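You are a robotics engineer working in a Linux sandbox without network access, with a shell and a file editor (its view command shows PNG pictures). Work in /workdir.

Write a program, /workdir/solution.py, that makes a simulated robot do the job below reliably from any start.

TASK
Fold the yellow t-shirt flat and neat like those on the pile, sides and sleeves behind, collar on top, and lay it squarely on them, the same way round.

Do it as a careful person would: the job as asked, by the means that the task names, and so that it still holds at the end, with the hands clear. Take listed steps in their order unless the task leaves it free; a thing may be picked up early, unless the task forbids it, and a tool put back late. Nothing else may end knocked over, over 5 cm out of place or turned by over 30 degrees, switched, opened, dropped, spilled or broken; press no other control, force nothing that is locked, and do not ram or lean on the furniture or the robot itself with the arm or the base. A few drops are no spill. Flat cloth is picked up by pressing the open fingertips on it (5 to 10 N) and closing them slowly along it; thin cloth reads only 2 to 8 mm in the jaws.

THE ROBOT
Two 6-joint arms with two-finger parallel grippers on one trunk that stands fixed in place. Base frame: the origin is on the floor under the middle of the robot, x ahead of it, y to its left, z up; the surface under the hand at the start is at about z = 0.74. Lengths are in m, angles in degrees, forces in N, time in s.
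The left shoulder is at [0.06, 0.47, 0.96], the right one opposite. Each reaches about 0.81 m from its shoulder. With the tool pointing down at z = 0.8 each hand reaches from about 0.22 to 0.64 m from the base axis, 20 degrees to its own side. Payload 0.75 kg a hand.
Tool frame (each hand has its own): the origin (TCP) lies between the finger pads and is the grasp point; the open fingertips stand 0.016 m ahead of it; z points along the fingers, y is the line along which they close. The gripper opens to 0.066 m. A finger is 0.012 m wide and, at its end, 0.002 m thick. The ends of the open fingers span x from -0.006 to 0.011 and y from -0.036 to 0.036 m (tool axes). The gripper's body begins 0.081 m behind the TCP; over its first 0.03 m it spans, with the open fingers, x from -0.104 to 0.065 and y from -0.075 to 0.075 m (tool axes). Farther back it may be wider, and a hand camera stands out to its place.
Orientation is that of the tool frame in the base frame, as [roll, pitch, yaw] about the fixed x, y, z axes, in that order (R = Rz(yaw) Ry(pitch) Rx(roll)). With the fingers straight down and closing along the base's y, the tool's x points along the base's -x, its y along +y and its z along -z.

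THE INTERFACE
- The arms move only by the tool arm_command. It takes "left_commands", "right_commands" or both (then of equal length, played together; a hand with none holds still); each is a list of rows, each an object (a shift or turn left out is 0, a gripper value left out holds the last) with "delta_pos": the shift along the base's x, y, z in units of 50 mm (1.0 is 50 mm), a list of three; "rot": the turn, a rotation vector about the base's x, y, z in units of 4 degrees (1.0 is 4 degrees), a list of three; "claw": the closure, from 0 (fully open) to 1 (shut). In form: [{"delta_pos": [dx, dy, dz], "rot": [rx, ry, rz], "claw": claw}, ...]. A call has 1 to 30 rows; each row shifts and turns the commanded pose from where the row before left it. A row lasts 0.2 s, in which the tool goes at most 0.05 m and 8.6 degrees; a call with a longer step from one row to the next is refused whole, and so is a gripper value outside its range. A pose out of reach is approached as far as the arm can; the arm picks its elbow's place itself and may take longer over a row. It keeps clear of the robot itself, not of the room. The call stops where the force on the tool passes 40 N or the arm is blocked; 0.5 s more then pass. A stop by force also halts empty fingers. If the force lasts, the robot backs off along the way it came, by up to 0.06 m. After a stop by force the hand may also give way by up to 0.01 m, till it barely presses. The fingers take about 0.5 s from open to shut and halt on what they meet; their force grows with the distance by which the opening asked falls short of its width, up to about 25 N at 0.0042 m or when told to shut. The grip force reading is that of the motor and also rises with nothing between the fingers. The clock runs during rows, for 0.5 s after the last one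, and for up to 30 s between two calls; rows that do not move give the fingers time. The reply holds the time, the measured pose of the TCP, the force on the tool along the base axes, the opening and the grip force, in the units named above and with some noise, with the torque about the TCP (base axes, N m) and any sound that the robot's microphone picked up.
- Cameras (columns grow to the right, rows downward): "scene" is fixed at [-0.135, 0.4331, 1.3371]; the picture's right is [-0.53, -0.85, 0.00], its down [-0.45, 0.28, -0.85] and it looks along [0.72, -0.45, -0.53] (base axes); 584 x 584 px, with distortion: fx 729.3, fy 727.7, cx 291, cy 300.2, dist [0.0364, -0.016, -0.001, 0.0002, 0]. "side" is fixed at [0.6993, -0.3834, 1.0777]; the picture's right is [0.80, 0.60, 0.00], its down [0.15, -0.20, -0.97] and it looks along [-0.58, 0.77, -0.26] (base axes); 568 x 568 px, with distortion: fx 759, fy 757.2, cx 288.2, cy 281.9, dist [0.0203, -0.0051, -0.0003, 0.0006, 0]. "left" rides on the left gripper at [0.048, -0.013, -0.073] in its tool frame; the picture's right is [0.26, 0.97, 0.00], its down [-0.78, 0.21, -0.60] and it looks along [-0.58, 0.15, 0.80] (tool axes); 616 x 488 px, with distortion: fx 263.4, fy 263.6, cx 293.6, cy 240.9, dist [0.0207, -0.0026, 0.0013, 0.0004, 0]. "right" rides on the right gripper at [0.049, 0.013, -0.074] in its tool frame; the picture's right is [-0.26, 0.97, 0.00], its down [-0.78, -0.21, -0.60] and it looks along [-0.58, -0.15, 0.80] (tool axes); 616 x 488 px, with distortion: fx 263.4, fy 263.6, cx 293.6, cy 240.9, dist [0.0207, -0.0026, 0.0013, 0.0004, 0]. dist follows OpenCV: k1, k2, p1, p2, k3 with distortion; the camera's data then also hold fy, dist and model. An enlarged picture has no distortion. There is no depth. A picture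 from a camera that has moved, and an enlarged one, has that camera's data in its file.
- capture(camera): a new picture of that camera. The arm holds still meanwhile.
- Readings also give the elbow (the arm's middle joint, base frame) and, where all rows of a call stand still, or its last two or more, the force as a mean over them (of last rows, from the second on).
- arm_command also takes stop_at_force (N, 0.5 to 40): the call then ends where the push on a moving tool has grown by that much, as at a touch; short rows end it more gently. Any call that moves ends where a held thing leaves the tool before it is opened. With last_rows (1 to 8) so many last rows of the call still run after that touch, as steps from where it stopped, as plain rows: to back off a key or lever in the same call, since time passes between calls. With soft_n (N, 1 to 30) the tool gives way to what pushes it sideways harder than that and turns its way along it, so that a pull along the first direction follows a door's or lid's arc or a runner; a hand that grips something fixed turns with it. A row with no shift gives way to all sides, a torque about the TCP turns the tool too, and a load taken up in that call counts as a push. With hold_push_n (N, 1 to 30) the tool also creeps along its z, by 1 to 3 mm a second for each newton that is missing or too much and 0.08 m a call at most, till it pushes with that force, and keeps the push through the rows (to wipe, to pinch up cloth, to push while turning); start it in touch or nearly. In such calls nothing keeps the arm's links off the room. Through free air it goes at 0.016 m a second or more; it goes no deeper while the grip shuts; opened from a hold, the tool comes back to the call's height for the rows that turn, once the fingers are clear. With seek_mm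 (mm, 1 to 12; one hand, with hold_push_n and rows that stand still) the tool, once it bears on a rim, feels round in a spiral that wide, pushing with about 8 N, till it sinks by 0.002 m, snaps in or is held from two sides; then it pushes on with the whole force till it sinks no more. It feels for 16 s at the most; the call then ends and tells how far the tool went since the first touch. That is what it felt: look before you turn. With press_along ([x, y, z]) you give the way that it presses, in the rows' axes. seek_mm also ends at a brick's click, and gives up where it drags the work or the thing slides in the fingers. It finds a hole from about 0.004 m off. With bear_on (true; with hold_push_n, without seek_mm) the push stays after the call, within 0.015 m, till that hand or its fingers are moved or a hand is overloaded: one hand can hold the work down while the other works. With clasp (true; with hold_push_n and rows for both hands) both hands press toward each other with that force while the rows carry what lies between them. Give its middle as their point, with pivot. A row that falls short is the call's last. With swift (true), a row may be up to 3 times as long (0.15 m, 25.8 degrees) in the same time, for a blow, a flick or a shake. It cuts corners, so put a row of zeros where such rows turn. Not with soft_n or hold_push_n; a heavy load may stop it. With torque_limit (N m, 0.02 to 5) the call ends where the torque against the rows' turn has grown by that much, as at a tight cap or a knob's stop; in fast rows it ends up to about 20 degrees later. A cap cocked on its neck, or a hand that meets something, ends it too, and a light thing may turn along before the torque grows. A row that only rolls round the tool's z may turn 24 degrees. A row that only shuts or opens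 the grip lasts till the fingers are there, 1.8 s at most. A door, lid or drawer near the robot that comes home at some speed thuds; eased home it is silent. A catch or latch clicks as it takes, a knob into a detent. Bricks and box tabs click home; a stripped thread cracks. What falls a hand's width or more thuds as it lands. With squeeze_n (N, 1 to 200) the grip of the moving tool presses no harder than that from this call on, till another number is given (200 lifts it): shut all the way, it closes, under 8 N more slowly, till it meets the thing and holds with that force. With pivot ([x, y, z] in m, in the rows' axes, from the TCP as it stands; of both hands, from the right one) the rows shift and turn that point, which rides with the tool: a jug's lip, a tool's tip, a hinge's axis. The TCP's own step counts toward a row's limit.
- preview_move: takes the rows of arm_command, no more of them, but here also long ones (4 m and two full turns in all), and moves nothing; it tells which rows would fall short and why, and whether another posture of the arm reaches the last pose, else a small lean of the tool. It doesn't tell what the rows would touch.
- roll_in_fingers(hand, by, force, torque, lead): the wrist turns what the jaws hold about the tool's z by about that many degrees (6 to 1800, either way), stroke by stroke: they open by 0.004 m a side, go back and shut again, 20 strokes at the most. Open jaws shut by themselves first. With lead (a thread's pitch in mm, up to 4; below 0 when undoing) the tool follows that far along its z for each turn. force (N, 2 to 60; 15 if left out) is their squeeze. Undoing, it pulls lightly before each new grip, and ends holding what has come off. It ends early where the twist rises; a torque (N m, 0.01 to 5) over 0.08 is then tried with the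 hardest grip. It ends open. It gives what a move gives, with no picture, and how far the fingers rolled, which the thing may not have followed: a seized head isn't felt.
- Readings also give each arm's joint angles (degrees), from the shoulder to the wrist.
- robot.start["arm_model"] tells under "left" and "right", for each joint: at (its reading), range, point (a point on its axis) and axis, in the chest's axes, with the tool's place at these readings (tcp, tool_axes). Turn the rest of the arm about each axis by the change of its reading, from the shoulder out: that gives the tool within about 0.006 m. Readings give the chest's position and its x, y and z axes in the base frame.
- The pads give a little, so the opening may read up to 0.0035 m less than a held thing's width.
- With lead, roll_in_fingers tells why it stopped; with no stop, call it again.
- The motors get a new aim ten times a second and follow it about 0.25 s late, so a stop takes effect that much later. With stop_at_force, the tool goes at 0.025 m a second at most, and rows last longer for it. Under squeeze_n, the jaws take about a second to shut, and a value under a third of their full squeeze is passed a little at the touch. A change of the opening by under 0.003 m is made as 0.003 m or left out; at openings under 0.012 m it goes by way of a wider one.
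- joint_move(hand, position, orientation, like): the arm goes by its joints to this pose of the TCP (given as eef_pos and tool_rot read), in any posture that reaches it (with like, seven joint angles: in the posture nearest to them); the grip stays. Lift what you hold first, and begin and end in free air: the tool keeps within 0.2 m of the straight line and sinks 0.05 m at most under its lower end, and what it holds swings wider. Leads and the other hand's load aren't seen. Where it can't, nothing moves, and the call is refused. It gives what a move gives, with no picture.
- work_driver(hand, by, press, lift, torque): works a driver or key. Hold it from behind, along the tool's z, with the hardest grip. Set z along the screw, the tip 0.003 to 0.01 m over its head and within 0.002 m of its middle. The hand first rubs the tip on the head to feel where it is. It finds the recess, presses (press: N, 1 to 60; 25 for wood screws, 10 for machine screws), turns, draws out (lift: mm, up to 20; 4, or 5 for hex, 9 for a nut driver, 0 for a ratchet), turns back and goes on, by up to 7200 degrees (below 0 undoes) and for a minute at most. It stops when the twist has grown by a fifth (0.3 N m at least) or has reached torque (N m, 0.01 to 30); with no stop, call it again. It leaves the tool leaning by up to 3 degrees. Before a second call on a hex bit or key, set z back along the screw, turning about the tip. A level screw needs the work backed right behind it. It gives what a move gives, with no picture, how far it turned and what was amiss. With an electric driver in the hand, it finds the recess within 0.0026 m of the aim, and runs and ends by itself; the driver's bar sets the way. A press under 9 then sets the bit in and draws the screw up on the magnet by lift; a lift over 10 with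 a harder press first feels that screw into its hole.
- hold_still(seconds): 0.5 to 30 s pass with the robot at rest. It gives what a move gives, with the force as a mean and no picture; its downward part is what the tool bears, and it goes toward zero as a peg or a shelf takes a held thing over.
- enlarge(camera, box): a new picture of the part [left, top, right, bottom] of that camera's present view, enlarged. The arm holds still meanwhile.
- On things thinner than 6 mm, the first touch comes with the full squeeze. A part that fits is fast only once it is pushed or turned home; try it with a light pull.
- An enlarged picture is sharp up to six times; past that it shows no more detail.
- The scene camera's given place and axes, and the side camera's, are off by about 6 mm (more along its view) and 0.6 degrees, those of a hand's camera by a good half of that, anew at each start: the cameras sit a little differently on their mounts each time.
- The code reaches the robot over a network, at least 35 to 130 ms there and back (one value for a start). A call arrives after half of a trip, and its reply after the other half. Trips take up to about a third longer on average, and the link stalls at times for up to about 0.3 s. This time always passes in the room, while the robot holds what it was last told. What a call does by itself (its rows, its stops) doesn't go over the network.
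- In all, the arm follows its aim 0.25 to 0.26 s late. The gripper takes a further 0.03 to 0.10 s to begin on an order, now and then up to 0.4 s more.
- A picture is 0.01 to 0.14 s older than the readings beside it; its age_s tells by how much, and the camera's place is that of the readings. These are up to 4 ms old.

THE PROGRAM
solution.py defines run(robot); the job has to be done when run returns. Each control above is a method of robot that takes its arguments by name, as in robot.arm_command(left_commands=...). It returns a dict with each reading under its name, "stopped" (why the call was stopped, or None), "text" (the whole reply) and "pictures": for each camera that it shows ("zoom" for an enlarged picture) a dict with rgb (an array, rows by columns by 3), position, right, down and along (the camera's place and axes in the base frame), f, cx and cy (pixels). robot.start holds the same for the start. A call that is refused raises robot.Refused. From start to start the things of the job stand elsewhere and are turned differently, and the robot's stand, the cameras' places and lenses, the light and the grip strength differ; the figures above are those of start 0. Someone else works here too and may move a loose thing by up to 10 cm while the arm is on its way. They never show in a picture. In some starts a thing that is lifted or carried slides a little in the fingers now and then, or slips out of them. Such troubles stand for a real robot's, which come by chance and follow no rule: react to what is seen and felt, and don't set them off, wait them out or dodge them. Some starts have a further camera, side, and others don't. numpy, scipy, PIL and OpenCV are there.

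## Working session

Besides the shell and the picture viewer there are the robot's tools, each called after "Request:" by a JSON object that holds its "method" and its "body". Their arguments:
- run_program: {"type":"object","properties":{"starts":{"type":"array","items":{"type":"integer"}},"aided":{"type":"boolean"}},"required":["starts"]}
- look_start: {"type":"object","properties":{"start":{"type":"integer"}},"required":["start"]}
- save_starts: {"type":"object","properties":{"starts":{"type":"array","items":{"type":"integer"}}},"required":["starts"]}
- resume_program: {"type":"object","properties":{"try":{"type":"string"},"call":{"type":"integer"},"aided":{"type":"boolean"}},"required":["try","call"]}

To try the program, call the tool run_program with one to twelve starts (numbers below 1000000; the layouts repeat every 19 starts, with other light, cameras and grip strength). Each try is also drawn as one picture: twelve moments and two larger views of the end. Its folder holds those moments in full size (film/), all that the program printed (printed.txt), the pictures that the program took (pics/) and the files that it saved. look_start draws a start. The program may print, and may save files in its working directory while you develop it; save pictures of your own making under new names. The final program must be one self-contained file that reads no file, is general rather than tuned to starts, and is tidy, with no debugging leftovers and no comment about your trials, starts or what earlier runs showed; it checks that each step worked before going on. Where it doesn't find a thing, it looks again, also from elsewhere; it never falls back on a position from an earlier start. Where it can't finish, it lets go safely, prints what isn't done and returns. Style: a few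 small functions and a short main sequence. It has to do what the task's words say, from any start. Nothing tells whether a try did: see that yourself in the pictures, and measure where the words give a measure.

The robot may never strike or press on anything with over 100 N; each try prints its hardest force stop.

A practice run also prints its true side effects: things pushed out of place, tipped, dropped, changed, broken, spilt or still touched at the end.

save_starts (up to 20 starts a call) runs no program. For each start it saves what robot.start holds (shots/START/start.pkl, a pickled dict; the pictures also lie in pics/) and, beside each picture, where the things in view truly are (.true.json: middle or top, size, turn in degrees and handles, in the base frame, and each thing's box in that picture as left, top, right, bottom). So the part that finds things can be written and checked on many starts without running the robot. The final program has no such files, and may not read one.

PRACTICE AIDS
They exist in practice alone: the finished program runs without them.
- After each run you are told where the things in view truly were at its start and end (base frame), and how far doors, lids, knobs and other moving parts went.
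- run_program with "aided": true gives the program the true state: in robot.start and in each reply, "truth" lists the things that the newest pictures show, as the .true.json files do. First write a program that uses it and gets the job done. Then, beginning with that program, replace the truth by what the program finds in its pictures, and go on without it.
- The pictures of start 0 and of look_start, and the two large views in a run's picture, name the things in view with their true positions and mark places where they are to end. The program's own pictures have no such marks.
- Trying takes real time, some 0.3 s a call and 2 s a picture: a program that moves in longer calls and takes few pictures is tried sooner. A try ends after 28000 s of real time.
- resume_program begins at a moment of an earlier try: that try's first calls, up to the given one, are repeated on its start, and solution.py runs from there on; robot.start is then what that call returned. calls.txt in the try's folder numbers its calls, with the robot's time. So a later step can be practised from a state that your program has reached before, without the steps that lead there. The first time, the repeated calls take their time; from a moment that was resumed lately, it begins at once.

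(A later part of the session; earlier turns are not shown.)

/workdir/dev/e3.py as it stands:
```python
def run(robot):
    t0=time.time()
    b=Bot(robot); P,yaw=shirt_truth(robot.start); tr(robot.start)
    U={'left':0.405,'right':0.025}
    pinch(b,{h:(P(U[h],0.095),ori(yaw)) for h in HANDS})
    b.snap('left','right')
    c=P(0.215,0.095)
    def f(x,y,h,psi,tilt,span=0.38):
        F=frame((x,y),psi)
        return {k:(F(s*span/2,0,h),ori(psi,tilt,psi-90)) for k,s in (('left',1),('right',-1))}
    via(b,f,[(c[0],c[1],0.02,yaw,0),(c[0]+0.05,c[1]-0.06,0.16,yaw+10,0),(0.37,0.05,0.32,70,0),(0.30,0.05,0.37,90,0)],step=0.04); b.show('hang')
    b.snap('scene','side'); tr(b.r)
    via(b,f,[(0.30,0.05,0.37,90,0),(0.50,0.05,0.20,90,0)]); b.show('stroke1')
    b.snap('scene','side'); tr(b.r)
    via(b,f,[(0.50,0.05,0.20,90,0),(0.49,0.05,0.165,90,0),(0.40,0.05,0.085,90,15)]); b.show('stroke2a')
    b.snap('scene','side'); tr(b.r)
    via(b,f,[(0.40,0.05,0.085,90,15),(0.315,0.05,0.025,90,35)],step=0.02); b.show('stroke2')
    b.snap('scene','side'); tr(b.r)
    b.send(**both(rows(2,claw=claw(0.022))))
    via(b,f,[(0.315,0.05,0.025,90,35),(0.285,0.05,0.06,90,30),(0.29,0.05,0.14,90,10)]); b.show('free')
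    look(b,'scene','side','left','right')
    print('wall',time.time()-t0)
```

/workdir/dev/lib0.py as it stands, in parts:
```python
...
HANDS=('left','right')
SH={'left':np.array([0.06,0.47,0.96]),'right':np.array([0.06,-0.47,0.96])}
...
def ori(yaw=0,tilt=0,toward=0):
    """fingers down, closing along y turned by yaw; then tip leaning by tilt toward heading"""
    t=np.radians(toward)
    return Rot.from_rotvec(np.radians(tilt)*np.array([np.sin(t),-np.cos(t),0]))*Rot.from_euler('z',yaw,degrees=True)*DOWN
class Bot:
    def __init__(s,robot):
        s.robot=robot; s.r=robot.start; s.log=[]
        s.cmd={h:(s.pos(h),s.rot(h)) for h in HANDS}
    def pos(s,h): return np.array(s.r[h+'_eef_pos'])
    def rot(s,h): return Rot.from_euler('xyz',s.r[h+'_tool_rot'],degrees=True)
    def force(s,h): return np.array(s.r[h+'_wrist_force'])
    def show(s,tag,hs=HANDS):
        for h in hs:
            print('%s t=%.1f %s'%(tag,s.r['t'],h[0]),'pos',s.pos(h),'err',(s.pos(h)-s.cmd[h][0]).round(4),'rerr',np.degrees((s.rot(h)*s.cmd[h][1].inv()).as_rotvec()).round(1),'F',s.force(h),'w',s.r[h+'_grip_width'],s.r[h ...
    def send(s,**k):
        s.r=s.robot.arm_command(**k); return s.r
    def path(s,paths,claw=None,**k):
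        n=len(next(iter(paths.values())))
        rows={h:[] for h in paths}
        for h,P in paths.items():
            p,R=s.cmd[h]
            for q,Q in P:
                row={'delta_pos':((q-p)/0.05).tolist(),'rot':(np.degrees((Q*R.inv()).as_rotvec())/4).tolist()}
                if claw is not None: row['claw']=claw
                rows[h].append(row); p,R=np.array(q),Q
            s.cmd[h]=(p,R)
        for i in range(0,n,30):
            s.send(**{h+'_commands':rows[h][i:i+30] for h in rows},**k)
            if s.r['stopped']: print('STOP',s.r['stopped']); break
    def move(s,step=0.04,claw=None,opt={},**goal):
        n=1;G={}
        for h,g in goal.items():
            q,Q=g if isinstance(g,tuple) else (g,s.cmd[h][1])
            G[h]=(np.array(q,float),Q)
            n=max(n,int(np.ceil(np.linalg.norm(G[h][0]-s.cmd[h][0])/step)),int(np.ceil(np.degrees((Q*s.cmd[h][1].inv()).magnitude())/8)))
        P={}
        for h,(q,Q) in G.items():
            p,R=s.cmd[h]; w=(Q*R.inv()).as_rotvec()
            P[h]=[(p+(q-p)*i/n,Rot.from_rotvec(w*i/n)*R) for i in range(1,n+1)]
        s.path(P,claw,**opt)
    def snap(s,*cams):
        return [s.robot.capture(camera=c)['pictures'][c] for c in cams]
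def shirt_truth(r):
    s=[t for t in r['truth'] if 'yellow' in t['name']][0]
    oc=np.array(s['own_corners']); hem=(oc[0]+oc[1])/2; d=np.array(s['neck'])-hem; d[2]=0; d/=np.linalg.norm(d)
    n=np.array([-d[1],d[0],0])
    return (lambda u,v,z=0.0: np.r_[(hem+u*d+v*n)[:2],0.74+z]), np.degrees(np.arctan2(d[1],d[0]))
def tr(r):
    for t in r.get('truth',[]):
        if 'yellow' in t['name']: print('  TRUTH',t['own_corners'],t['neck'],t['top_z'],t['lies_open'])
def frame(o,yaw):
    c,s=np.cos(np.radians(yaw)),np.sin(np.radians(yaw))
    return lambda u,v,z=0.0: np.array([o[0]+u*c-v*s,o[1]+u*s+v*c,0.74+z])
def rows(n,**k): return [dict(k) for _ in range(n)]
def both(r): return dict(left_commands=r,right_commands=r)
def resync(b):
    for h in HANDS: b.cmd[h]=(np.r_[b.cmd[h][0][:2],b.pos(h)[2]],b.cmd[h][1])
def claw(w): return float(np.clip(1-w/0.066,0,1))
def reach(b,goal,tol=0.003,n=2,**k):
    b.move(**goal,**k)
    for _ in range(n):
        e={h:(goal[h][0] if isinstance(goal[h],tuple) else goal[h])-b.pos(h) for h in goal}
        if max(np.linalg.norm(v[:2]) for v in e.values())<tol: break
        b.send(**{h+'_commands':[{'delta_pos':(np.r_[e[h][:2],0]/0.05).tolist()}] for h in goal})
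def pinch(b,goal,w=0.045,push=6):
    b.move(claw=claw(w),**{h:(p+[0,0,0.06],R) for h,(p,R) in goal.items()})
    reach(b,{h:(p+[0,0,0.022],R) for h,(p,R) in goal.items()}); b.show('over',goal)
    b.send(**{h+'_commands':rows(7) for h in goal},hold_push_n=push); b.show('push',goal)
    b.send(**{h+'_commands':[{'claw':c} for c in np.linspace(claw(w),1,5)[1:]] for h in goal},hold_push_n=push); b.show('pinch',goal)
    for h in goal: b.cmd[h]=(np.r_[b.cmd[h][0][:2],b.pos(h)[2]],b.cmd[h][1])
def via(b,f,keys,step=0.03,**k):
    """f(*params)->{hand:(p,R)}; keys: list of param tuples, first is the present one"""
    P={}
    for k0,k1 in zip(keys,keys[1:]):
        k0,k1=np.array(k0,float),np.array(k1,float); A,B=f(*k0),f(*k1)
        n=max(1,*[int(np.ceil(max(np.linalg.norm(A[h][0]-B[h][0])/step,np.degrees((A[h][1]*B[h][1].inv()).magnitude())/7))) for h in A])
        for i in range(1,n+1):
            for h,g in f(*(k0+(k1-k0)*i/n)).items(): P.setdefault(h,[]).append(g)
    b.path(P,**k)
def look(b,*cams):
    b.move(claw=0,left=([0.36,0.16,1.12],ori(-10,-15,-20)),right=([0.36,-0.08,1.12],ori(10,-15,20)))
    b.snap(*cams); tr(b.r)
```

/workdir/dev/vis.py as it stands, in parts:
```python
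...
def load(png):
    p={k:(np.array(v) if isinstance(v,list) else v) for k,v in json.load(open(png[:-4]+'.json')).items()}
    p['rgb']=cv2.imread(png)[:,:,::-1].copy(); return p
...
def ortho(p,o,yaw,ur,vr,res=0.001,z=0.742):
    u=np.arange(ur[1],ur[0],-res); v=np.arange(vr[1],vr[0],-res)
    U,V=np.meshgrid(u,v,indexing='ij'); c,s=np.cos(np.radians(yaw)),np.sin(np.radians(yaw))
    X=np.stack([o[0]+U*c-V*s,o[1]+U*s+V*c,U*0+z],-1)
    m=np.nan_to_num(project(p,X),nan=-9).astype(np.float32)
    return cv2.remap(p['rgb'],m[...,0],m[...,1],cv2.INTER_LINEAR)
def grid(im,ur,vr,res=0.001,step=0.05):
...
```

View /workdir/pics/m.png

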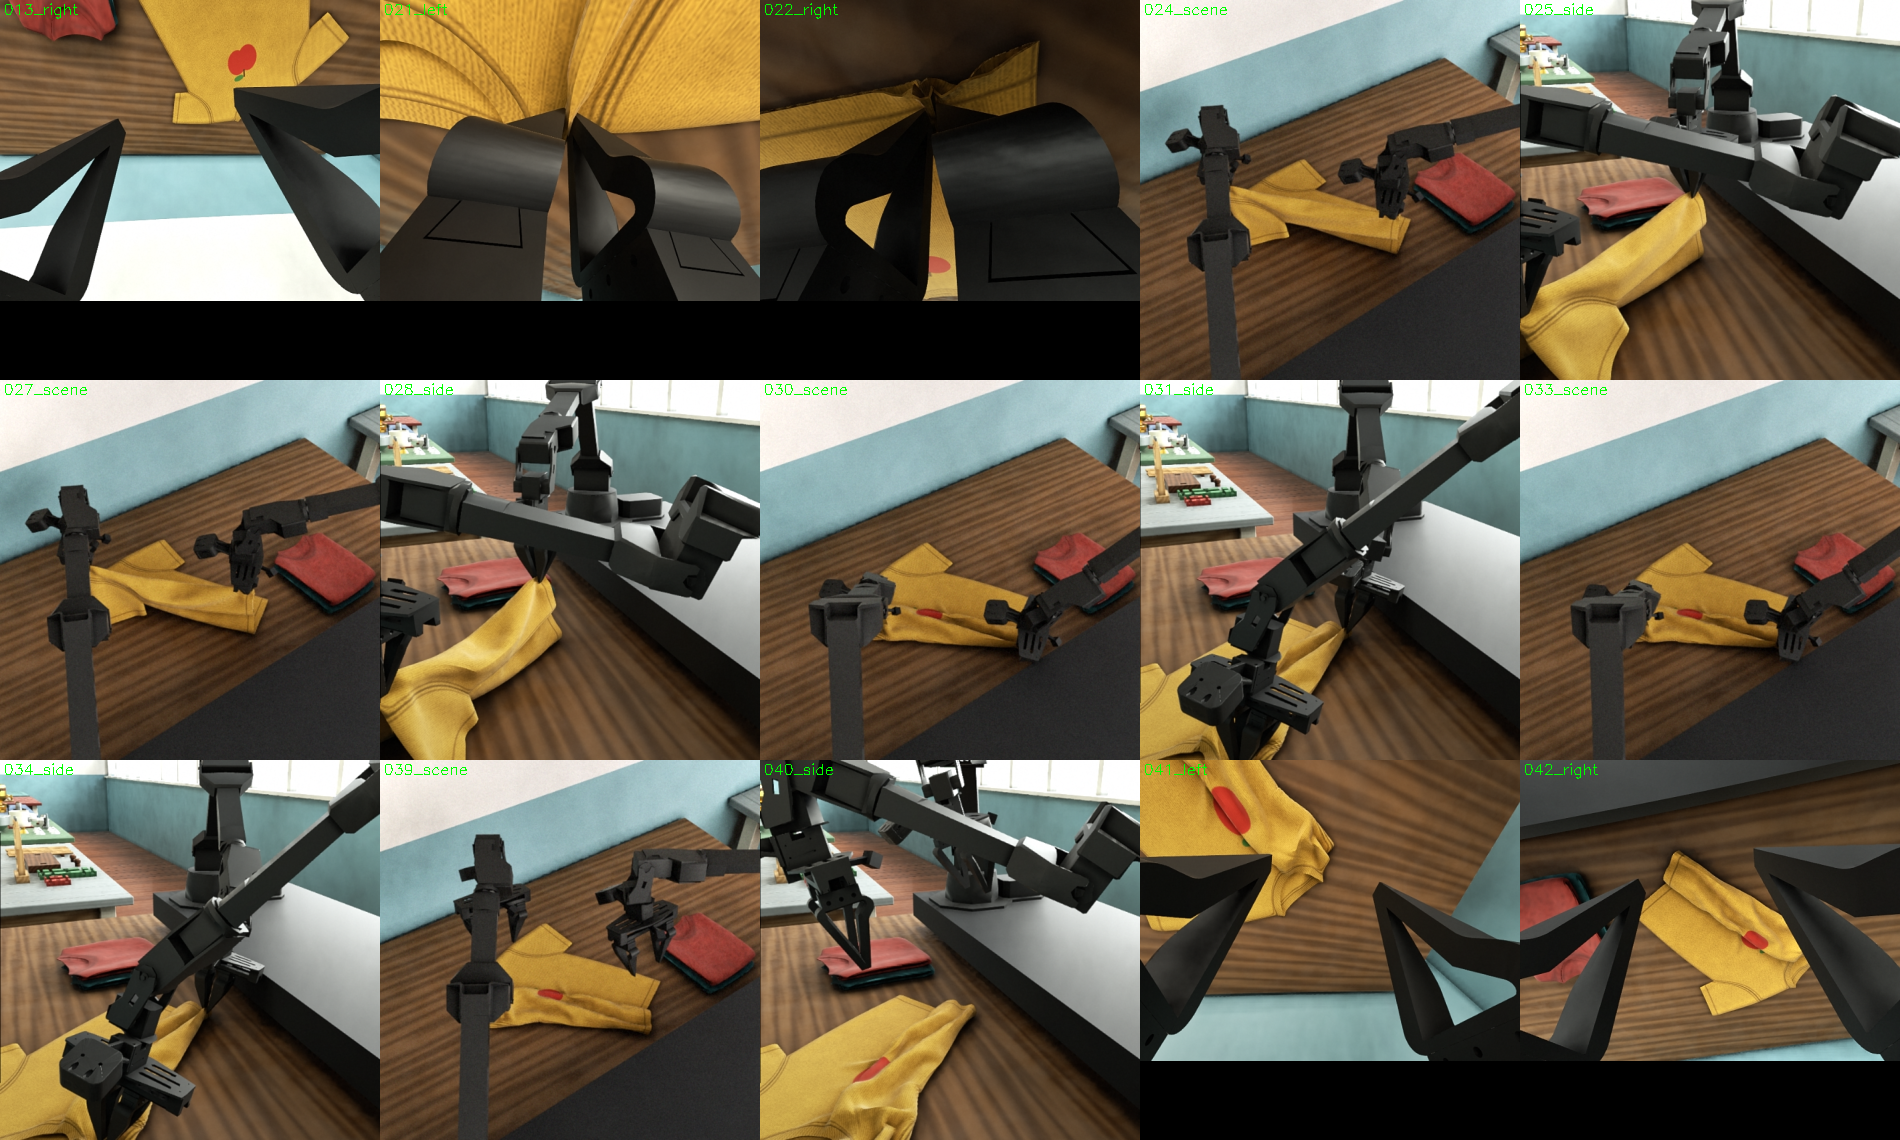

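```bash
cd /workdir/dev && python3 - <<'E'
s=open('lib0.py').read()
s=s.replace('''class Bot:''','''def lean(h,p,R,most=0.58):
    """lean the tool away from the shoulder until the wrist is within reach"""
    d=np.asarray(p)-SH[h]; d=d/np.linalg.norm(d)
    for _ in range(70):
        z=R.apply([0,0,1])
        if np.linalg.norm(p-0.2*z-SH[h])<=most: break
        ax=np.cross(z,d); R=Rot.from_rotvec(ax/np.linalg.norm(ax)*np.radians(0.7))*R
    return R
class Bot:''')
s=s.replace('''        s.r=s.robot.arm_command(**k); return s.r''','''        s.r=s.robot.arm_command(**k)
        for l in s.r['text'].split('\\n'):
            if not l.startswith(('t:','left_','right_','chest','left joints','right joints','pictures')): print('   NOTE',l[:300])
        return s.r''')
s=s.replace('''            for q,Q in P:
                row=''','''            for q,Q in P:
                Q=lean(h,q,Q)
                row=''')
s=s.replace('''            G[h]=(np.array(q,float),Q)
''','''            Q=lean(h,np.array(q,float),Q); G[h]=(np.array(q,float),Q)
''')
s=s.replace("(Q*s.cmd[h][1].inv()).magnitude())/8)","(Q*s.cmd[h][1].inv()).magnitude())/7)")
s=s.replace("/step,np.degrees((A[h][1]*B[h][1].inv()).magnitude())/7)","/step,np.degrees((A[h][1]*B[h][1].inv()).magnitude())/5)")
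open('lib0.py','w').write(s)
s=open('e3.py').read()
a=s.index("    pinch(b,"); z=s.index("    c=P(0.215")
s=s[:a]+s[z:]
s=s.replace("    b=Bot(robot); P,yaw=shirt_truth(robot.start); tr(robot.start)","    b=Bot(robot); P,yaw=frame((0.282,-0.0485),32.9),32.9")
s=s.replace("(c[0]+0.05,c[1]-0.06,0.16,yaw+10,0),(0.37,0.05,0.32,70,0)","(c[0]+0.02,c[1]-0.07,0.16,yaw+20,0),(0.37,0.05,0.32,75,0)")
open('e3b.py','w').write(s)
E
cat lib0.py e3b.py > ../solution.py; cat /workdir/runs/006_start7/calls.txt | sed -n 8,22p
```

```text
8 12.0 s capture
9 12.1 s capture
10 12.2 s capture
11 15.1 s arm_command
12 15.9 s arm_command
13 16.7 s arm_command
14 18.7 s arm_command
15 25.9 s arm_command
16 26.0 s capture
17 26.2 s capture
18 28.0 s arm_command
19 28.1 s capture
20 28.3 s capture
21 29.1 s arm_command
22 29.2 s capture
```

Request:
{"method": "resume_program", "body": {"try": "006_start7", "call": 15, "aided": true}}

```text
start 7: the program ran to its end; ended at 43 s after 19 calls; force stops 0; side effects: none; picture: runs/007_start7/film.png
truly, at the start (base frame, m): yellow t-shirt middle [0.467, 0.076, 0.742], its own corners (two of the hem, then the upper outer ends) [[0.277, 0.289, 0.742], [0.205, -0.036, 0.742], [0.524, -0.196, 0.743], [0.634, 0.297, 0.743]], the middle of its top edge [0.665, 0.031, 0.742], 100% lying open; folded red t-shirt middle [0.358, -0.32, 0.771], turned -85.0 degrees; folded teal t-shirt middle [0.358, -0.315, 0.75], turned -88.0 degrees
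truly, at the end (base frame, m): yellow t-shirt middle [0.42, 0.065, 0.747], its own corners (two of the hem, then the upper outer ends) [[0.399, -0.161, 0.742], [0.424, -0.168, 0.742], [0.325, 0.173, 0.741], [0.467, 0.185, 0.755]], the middle of its top edge [0.438, 0.261, 0.742], 49% lying open; folded red t-shirt middle [0.358, -0.32, 0.771], turned -85.0 degrees; folded teal t-shirt middle [0.358, -0.315, 0.75], turned -88.0 degrees
hang t=29.6 l pos [0.3038 0.2377 1.1025] err [ 0.0038 -0.0023 -0.0075] rerr [ 1.   0.7 -0.5] F [ 3.5 -3.9  1.1] w 0.0032 33.2 
hang t=29.6 r pos [ 0.3033 -0.1369  1.0941] err [ 0.0033  0.0031 -0.0159] rerr [-1.8  1.3 -0.5] F [ 1.   1.2 -3.3] w 0.0034 14.1 
  TRUTH [[0.287, -0.161, 1.026], [0.306, -0.164, 0.841], [0.289, 0.182, 0.755], [0.278, 0.196, 0.95]] [0.296, 0.267, 1.007] 1.105 0.13
stroke1 t=32.2 l pos [0.4942 0.2401 0.9317] err [-0.0058  0.0001 -0.0083] rerr [ 0.8  1.2 -0.3] F [-5.3  2.1 -0.7] w 0.0032 33.5 
stroke1 t=32.2 r pos [ 0.4969 -0.1409  0.9331] err [-0.0031 -0.0009 -0.0069] rerr [-0.6  0.9 -0.3] F [-7.7 -5.9 -2.8] w 0.0034 14.1 
  TRUTH [[0.481, -0.163, 0.864], [0.424, -0.167, 0.742], [0.325, 0.173, 0.742], [0.487, 0.191, 0.779]] [0.498, 0.266, 0.835] 0.934 0.34
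stroke2a t=34.5 l pos [0.398  0.2428 0.8122] err [-0.002   0.0028 -0.0128] rerr [1.2 1.6 0. ] F [ 4.2 -3.7 -3.5] w 0.0032 33.0 
stroke2a t=34.5 r pos [ 0.3968 -0.142   0.8111] err [-0.0032 -0.002  -0.0139] rerr [-1.2  1.7 -0.3] F [ 4.3  4.9 -3.1] w 0.0034 13.9 
  TRUTH [[0.417, -0.16, 0.753], [0.425, -0.167, 0.742], [0.325, 0.173, 0.742], [0.476, 0.187, 0.752]] [0.454, 0.262, 0.742] 0.814 0.42
   NOTE left hand out of reach, approached as far as the arm can: row 3 (row 3: joint 6 at its end (1 is at the shoulder); short by 0.006 m and 1.0 degrees)
stroke2 t=35.9 l pos [0.3593 0.2424 0.7898] err [0.0443 0.0024 0.0248] rerr [ 1.5 12.5  0.2] F [ 2.5 -4.5 -2.5] w 0.0032 32.9 
stroke2 t=35.9 r pos [ 0.3555 -0.1445  0.7831] err [ 0.0405 -0.0045  0.0181] rerr [-0.8 11.3 -0.5] F [ 2.5  4.9 -3.1] w 0.0034 14.1 
  TRUTH [[0.4, -0.161, 0.742], [0.424, -0.167, 0.742], [0.325, 0.173, 0.742], [0.468, 0.187, 0.755]] [0.439, 0.264, 0.742] 0.792 0.47
free t=39.6 l pos [0.335  0.2432 0.9066] err [0.045  0.0032 0.0266] rerr [ 1.  12.  -0.4] F [-0.9  1.7 -1.2] w 0.0222 0.1 
free t=39.6 r pos [ 0.3295 -0.1433  0.8941] err [ 0.0395 -0.0033  0.0141] rerr [-1.5 11.1 -0.3] F [-0.5 -0.1 -2.8] w 0.0224 0.2 
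   NOTE left hand out of reach, approached as far as the arm can: row 13 (row 13: joint 5 at its end (1 is at the shoulder); short by 0.017 m and 6.0 degrees)
  TRUTH [[0.399, -0.161, 0.742], [0.424, -0.168, 0.742], [0.325, 0.173, 0.741], [0.467, 0.185, 0.755]] [0.438, 0.261, 0.742] 0.765 0.49
wall 104.94843292236328
```

```bash
cd /workdir; head -12 runs/007*/printed.txt | cut -c1-250; python3 dev/mont.py last 4 420 "" 20
```

```text
hang t=29.6 l pos [0.3038 0.2377 1.1025] err [ 0.0038 -0.0023 -0.0075] rerr [ 1.   0.7 -0.5] F [ 3.5 -3.9  1.1] w 0.0032 33.2 
hang t=29.6 r pos [ 0.3033 -0.1369  1.0941] err [ 0.0033  0.0031 -0.0159] rerr [-1.8  1.3 -0.5] F [ 1.   1.2 -3.3] w 0.0034 14.1 
  TRUTH [[0.287, -0.161, 1.026], [0.306, -0.164, 0.841], [0.289, 0.182, 0.755], [0.278, 0.196, 0.95]] [0.296, 0.267, 1.007] 1.105 0.13
stroke1 t=32.2 l pos [0.4942 0.2401 0.9317] err [-0.0058  0.0001 -0.0083] rerr [ 0.8  1.2 -0.3] F [-5.3  2.1 -0.7] w 0.0032 33.5 
stroke1 t=32.2 r pos [ 0.4969 -0.1409  0.9331] err [-0.0031 -0.0009 -0.0069] rerr [-0.6  0.9 -0.3] F [-7.7 -5.9 -2.8] w 0.0034 14.1 
  TRUTH [[0.481, -0.163, 0.864], [0.424, -0.167, 0.742], [0.325, 0.173, 0.742], [0.487, 0.191, 0.779]] [0.498, 0.266, 0.835] 0.934 0.34
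stroke2a t=34.5 l pos [0.398  0.2428 0.8122] err [-0.002   0.0028 -0.0128] rerr [1.2 1.6 0. ] F [ 4.2 -3.7 -3.5] w 0.0032 33.0 
stroke2a t=34.5 r pos [ 0.3968 -0.142   0.8111] err [-0.0032 -0.002  -0.0139] rerr [-1.2  1.7 -0.3] F [ 4.3  4.9 -3.1] w 0.0034 13.9 
  TRUTH [[0.417, -0.16, 0.753], [0.425, -0.167, 0.742], [0.325, 0.173, 0.742], [0.476, 0.187, 0.752]] [0.454, 0.262, 0.742] 0.814 0.42
   NOTE left hand out of reach, approached as far as the arm can: row 3 (row 3: joint 6 at its end (1 is at the shoulder); short by 0.006 m and 1.0 degrees)
stroke2 t=35.9 l pos [0.3593 0.2424 0.7898] err [0.0443 0.0024 0.0248] rerr [ 1.5 12.5  0.2] F [ 2.5 -4.5 -2.5] w 0.0032 32.9 
stroke2 t=35.9 r pos [ 0.3555 -0.1445  0.7831] err [ 0.0405 -0.0045  0.0181] rerr [-0.8 11.3 -0.5] F [ 2.5  4.9 -3.1] w 0.0034 14.1 
/workdir/runs/007_start7 12 (1260, 1680, 3)
```

View /workdir/pics/m.png

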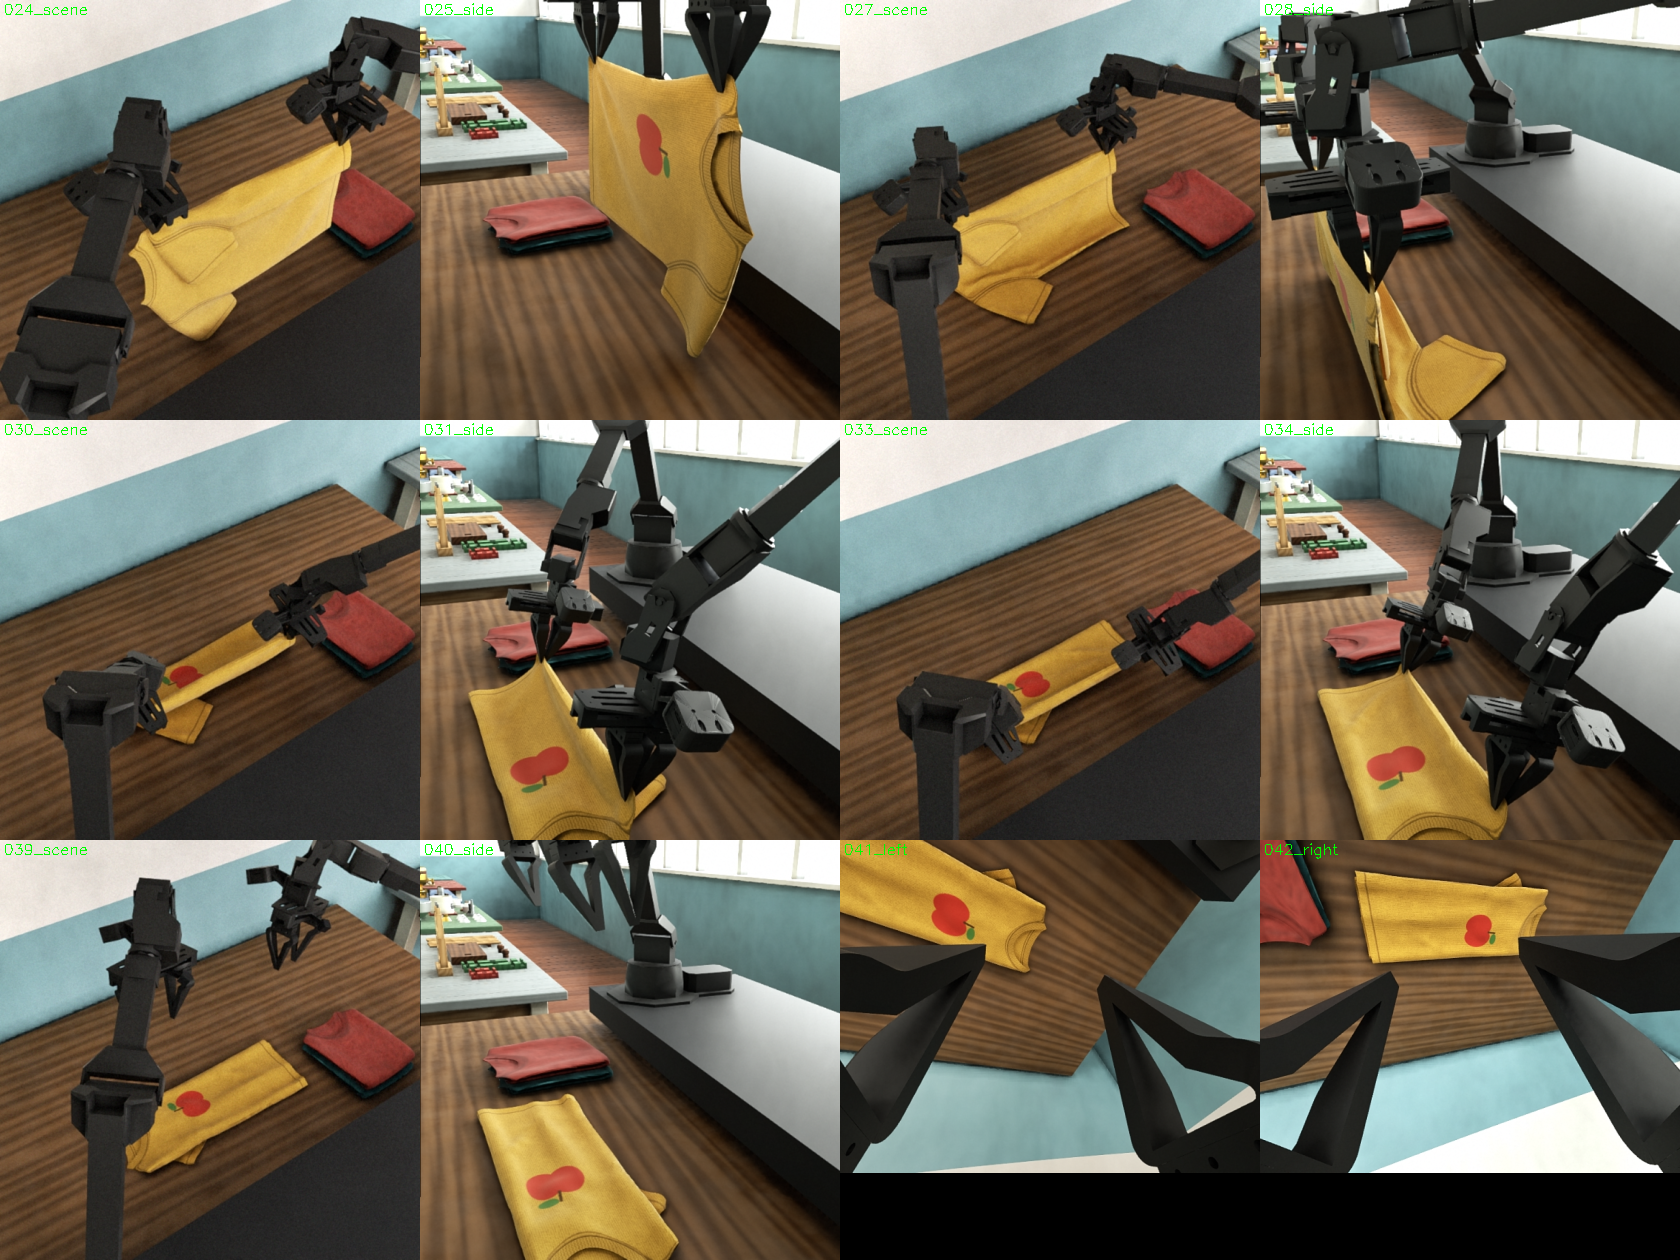

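```bash
cd /workdir/dev && cat >> lib0.py <<'E'
def level(b,hs=HANDS):
    b.send(**{h+'_commands':[{'delta_pos':[0,0,float((b.cmd[h][0]-b.pos(h))[2]/0.05)]}] for h in hs})
E
cat > e4.py <<'E'
def run(robot):
    t0=time.time()
    b=Bot(robot); P,yaw=frame((0.282,-0.0485),32.9),32.9
    c=P(0.215,0.095)
    def f(x,y,h,psi,tilt,span=0.385):
        F=frame((x,y),psi)
        return {k:(F(s*span/2,0,h),ori(psi,tilt,psi-90)) for k,s in (('left',1),('right',-1))}
    via(b,f,[(c[0],c[1],0.02,yaw,0),(c[0]+0.02,c[1]-0.07,0.16,yaw+20,0),(0.37,0.05,0.32,75,0),(0.30,0.05,0.37,90,0),(0.44,0.05,0.24,90,0)],step=0.04); b.show('hang')
    level(b)
    via(b,f,[(0.44,0.05,0.24,90,0),(0.475,0.05,0.205,90,0)]); b.show('stroke1');tr(b.r)
    via(b,f,[(0.475,0.05,0.205,90,0),(0.465,0.05,0.175,90,0),(0.38,0.05,0.09,90,10),(0.32,0.05,0.04,90,15),(0.29,0.05,0.026,90,15)],step=0.025); b.show('stroke2')
    b.snap('scene'); tr(b.r)
    b.send(**both(rows(1,claw=claw(0.025))))
    via(b,f,[(0.29,0.05,0.026,90,15),(0.28,0.05,0.06,90,15),(0.29,0.05,0.14,90,0)]); b.show('free')
    look(b,'scene','side','left','right')
    print('MARK',b.r['t'])
    C=np.array([0.38,0.05,0.74])
    b.move(left=([0.40,0.33,0.95],ori(-90,0)))
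    pinch(b,{'right':(C+[0,0.0,0.003],ori(0))},w=0.066,push=7)
    b.snap('left','side')
    b.move(right=C+[0,-0.03,0.13],step=0.02); b.snap('left','side'); tr(b.r)
    b.move(right=C+[0,-0.06,0.28],step=0.02); b.snap('left','side','scene'); tr(b.r)
    b.move(right=C+[0,-0.04,0.25],step=0.02); b.move(right=(C+[0,-0.2,0.1]),step=0.02);  b.snap('side','scene')
    print('wall',time.time()-t0)
E
cat lib0.py e4.py > ../solution.py
```

```text
(no output)
```

Request:
{"method": "resume_program", "body": {"try": "006_start7", "call": 15, "aided": true}}

```text
start 7: the program ran to its end; ended at 68 s after 31 calls; force stops 0; side effects: vt shirt is still touched; picture: runs/008_start7/film.png
truly, at the start (base frame, m): yellow t-shirt middle [0.467, 0.076, 0.742], its own corners (two of the hem, then the upper outer ends) [[0.277, 0.289, 0.742], [0.205, -0.036, 0.742], [0.524, -0.196, 0.743], [0.634, 0.297, 0.743]], the middle of its top edge [0.665, 0.031, 0.742], 100% lying open; folded red t-shirt middle [0.358, -0.32, 0.771], turned -85.0 degrees; folded teal t-shirt middle [0.358, -0.315, 0.75], turned -88.0 degrees
truly, at the end (base frame, m): yellow t-shirt middle [0.375, -0.059, 0.771], its own corners (two of the hem, then the upper outer ends) [[0.36, -0.099, 0.741], [0.405, -0.061, 0.741], [0.339, -0.018, 0.75], [0.375, 0.022, 0.741]], the middle of its top edge [0.388, 0.045, 0.754], 24% lying open; folded red t-shirt middle [0.358, -0.32, 0.771], turned -85.0 degrees; folded teal t-shirt middle [0.358, -0.315, 0.75], turned -88.0 degrees
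hang t=30.8 l pos [0.4352 0.2418 0.9725] err [-0.0048 -0.0007 -0.0075] rerr [ 0.8  1.1 -0.6] F [-5.   2.  -1.5] w 0.0032 33.2 
hang t=30.8 r pos [ 0.437  -0.1418  0.9729] err [-0.003   0.0007 -0.0071] rerr [-0.7  0.8 -0.2] F [-5.3 -3.9 -1.9] w 0.0034 14.1 
stroke1 t=32.6 l pos [0.4702 0.2414 0.9455] err [-0.0048 -0.0011  0.0005] rerr [ 0.7  1.1 -0.6] F [-5.   2.2 -0.5] w 0.0032 32.7 
stroke1 t=32.6 r pos [ 0.4715 -0.1423  0.9449] err [-0.0035  0.0002 -0.0001] rerr [-0.7  1.  -0.1] F [-6.2 -4.5 -1.7] w 0.0034 14.2 
  TRUTH [[0.46, -0.162, 0.875], [0.432, -0.168, 0.742], [0.313, 0.171, 0.743], [0.465, 0.19, 0.794]] [0.476, 0.266, 0.849] 0.947 0.29
stroke2 t=35.9 l pos [0.2902 0.2435 0.7729] err [0.0002 0.001  0.0069] rerr [0.5 0.1 0. ] F [ 2.2 -3.6 -0.1] w 0.0032 32.6 
stroke2 t=35.9 r pos [ 0.2893 -0.1456  0.7675] err [-0.0007 -0.0031  0.0015] rerr [-0.7  0.6 -0.4] F [ 1.7  3.8 -0.9] w 0.0034 14.3 
  TRUTH [[0.338, -0.161, 0.742], [0.413, -0.169, 0.742], [0.293, 0.169, 0.741], [0.421, 0.188, 0.745]] [0.374, 0.266, 0.742] 0.775 0.5
free t=39.2 l pos [0.2864 0.2469 0.8788] err [-0.0036  0.0044 -0.0012] rerr [1.5 0.8 0. ] F [-1.3 -0.2 -3.9] w 0.0253 0.1 
free t=39.2 r pos [ 0.2869 -0.1473  0.8722] err [-0.0031 -0.0048 -0.0078] rerr [-1.8  1.1  0.2] F [ 0.7  0.4 -3.7] w 0.0254 0.0 
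  TRUTH [[0.338, -0.161, 0.742], [0.414, -0.17, 0.742], [0.293, 0.164, 0.741], [0.421, 0.185, 0.745]] [0.371, 0.261, 0.742] 0.761 0.53
MARK 42.9
over t=50.4 r pos [0.3818 0.0508 0.7643] err [ 0.0018  0.0008 -0.0007] rerr [-1.3  0.7 -0.2] F [ -5.8 -10.3   1.7] w 0.0654 0.1 
push t=52.4 r pos [0.3838 0.0547 0.7631] err [ 0.0038  0.0047 -0.0019] rerr [-0.8  0.4 -0.1] F [-6.2 -8.9  8.8] w 0.0656 0.7 
pinch t=59.2 r pos [0.3858 0.0565 0.7601] err [ 0.0058  0.0065 -0.0049] rerr [-0.3 -0.1 -0.1] F [-2.7 -3.8  9.1] w 0.0045 5.7 
  TRUTH [[0.344, -0.144, 0.742], [0.41, -0.139, 0.742], [0.307, 0.104, 0.741], [0.435, 0.112, 0.746]] [0.397, 0.19, 0.742] 0.852 0.38
  TRUTH [[0.356, -0.096, 0.76], [0.409, -0.064, 0.756], [0.337, 0.0, 0.814], [0.376, 0.009, 0.763]] [0.392, 0.017, 0.781] 0.998 0.13
wall 299.1210205554962
```

```bash
cd /workdir; python3 dev/mont.py last 5 380 "" 20
```

```text
/workdir/runs/008_start7 14 (1140, 1900, 3)
```

View /workdir/pics/m.png

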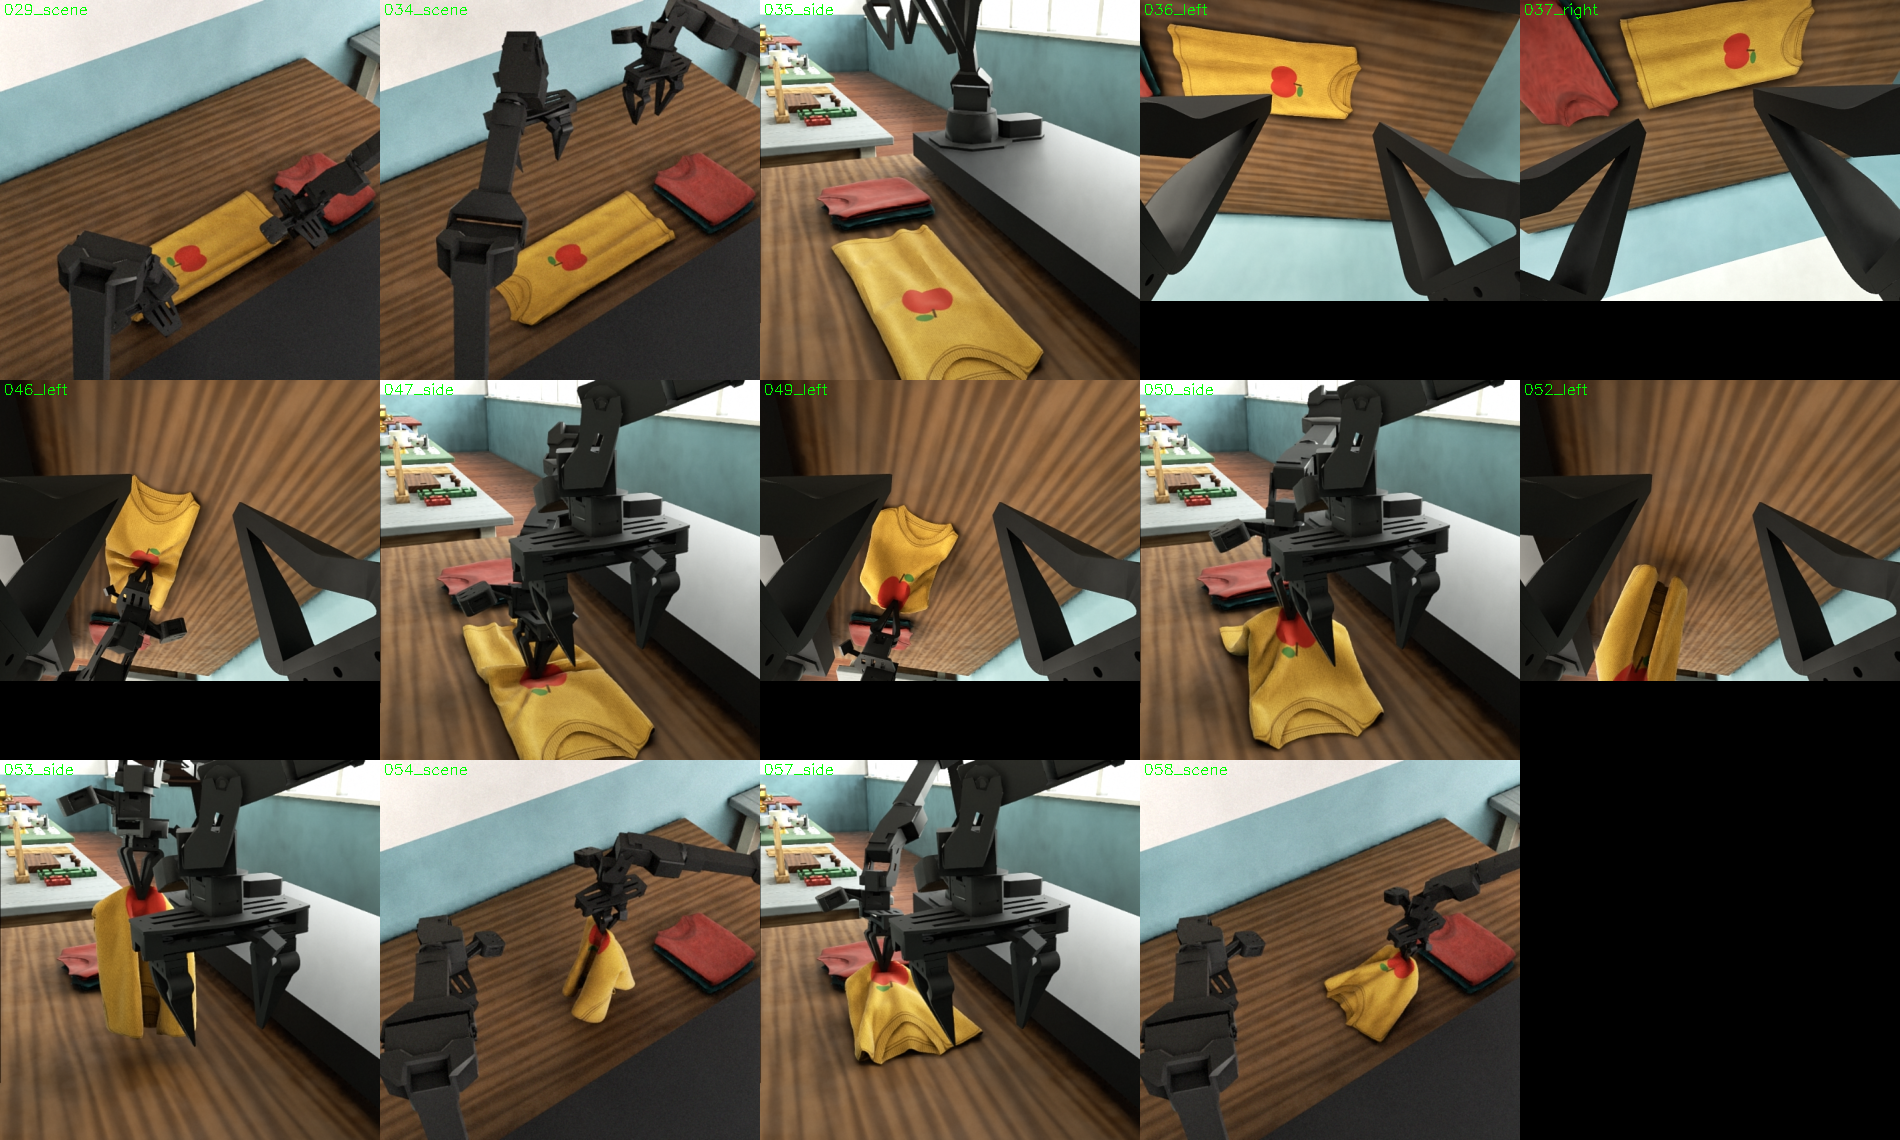

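```bash
cd /workdir/dev && grep -n "42\.\|43\." ../runs/008_start7/calls.txt; cat > orth.py <<'E'
# usage: orth.py run x y yaw half z names...
import sys,glob,os
from vis import *
run=sorted(glob.glob('/workdir/runs/'+sys.argv[1]+'*'))[-1]
x,y,yaw,hu,hv,z=map(float,sys.argv[2:8]); res=float(os.environ.get('RES',0.001)); out=[]
for n in sys.argv[8:]:
    p=load(glob.glob(run+'/pics/'+n+'*.png')[0]); ur,vr=(-hu,hu),(-hv,hv)
    out.append(grid(ortho(p,(x,y),yaw,ur,vr,res,z),ur,vr,res))
cv2.imwrite('/workdir/pics/m.png',np.hstack(out)[:,:,::-1])
E
python3 orth.py 008 0.38 0.05 90 0.27 0.15 0.745 034 035 036 037
```

```text
23:23 42.9 s arm_command
24:24 43.0 s capture
25:25 43.1 s capture
26:26 43.2 s capture
27:27 43.3 s capture
```

View /workdir/pics/m.png

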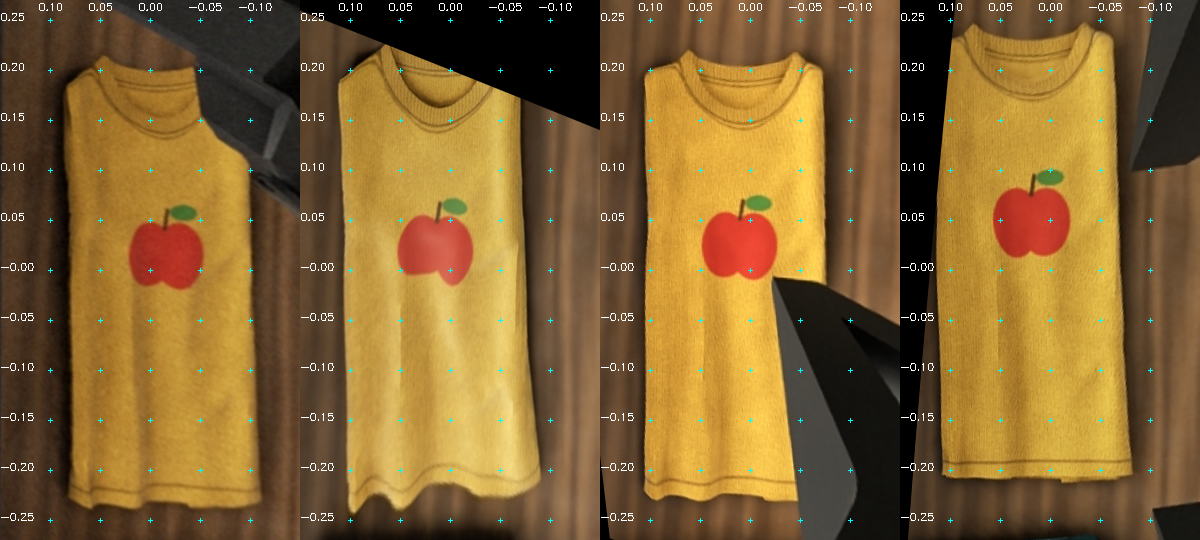

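```bash
cd /workdir/dev && cat > e5.py <<'E'
def run(robot):
    t0=time.time()
    b=Bot(robot)
    def f(x,y,h,psi,tilt,span=0.146):
        F=frame((x,y),psi); T=Rot.from_rotvec(np.radians(tilt)*np.array([np.sin(np.radians(psi)),-np.cos(np.radians(psi)),0]))
        return {'left':(F(0,-span/2,h),T*ori(psi-90)),'right':(F(0,span/2,h),T*ori(psi-90,20,psi-90))}
    g=f(0.374,0.043,0.006,90,0)
    b.move(left=(g['left'][0]+[0,0.1,0.12],g['left'][1]),right=(g['right'][0]+[0,-0.1,0.12],g['right'][1]))
    w=0.055
    b.move(claw=claw(w),**{h:(p+[0,0,0.06],R) for h,(p,R) in g.items()})
    reach(b,{h:(p+[0,0,0.026],R) for h,(p,R) in g.items()}); b.show('over')
    b.send(**both(rows(7)),hold_push_n=7); b.show('push')
    b.send(**both(rows(1,claw=1)),hold_push_n=7); b.show('pinch'); resync(b)
    b.snap('side','scene')
    via(b,f,[(0.374,0.043,0.02,90,0),(0.35,0.04,0.14,90,0)]); b.show('lift'); b.snap('side'); tr(b.r)
    via(b,f,[(0.35,0.04,0.14,90,0),(0.32,0.02,0.26,100,0),(0.24,0.0,0.27,180,0)]); b.show('hang'); b.snap('side','scene'); tr(b.r)
    via(b,f,[(0.24,0.0,0.27,180,0),(0.37,0.0,0.13,180,0)]); b.show('half'); b.snap('side','scene'); tr(b.r)
    via(b,f,[(0.37,0.0,0.13,180,0),(0.44,0.0,0.06,180,10),(0.47,0.0,0.04,180,15)]); b.show('down'); b.snap('side','scene'); tr(b.r)
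    b.send(**both(rows(1,claw=claw(0.035))))
    via(b,f,[(0.47,0.0,0.04,180,15),(0.48,0.0,0.12,180,0)]); b.show('free')
    b.move(left=b.cmd['left'][0]+[0,0.12,0.05],right=b.cmd['right'][0]+[0,-0.08,0.05])
    look(b,'scene','side','left','right')
    print('wall',time.time()-t0)
E
cat lib0.py e5.py > ../solution.py
```

```text
(no output)
```

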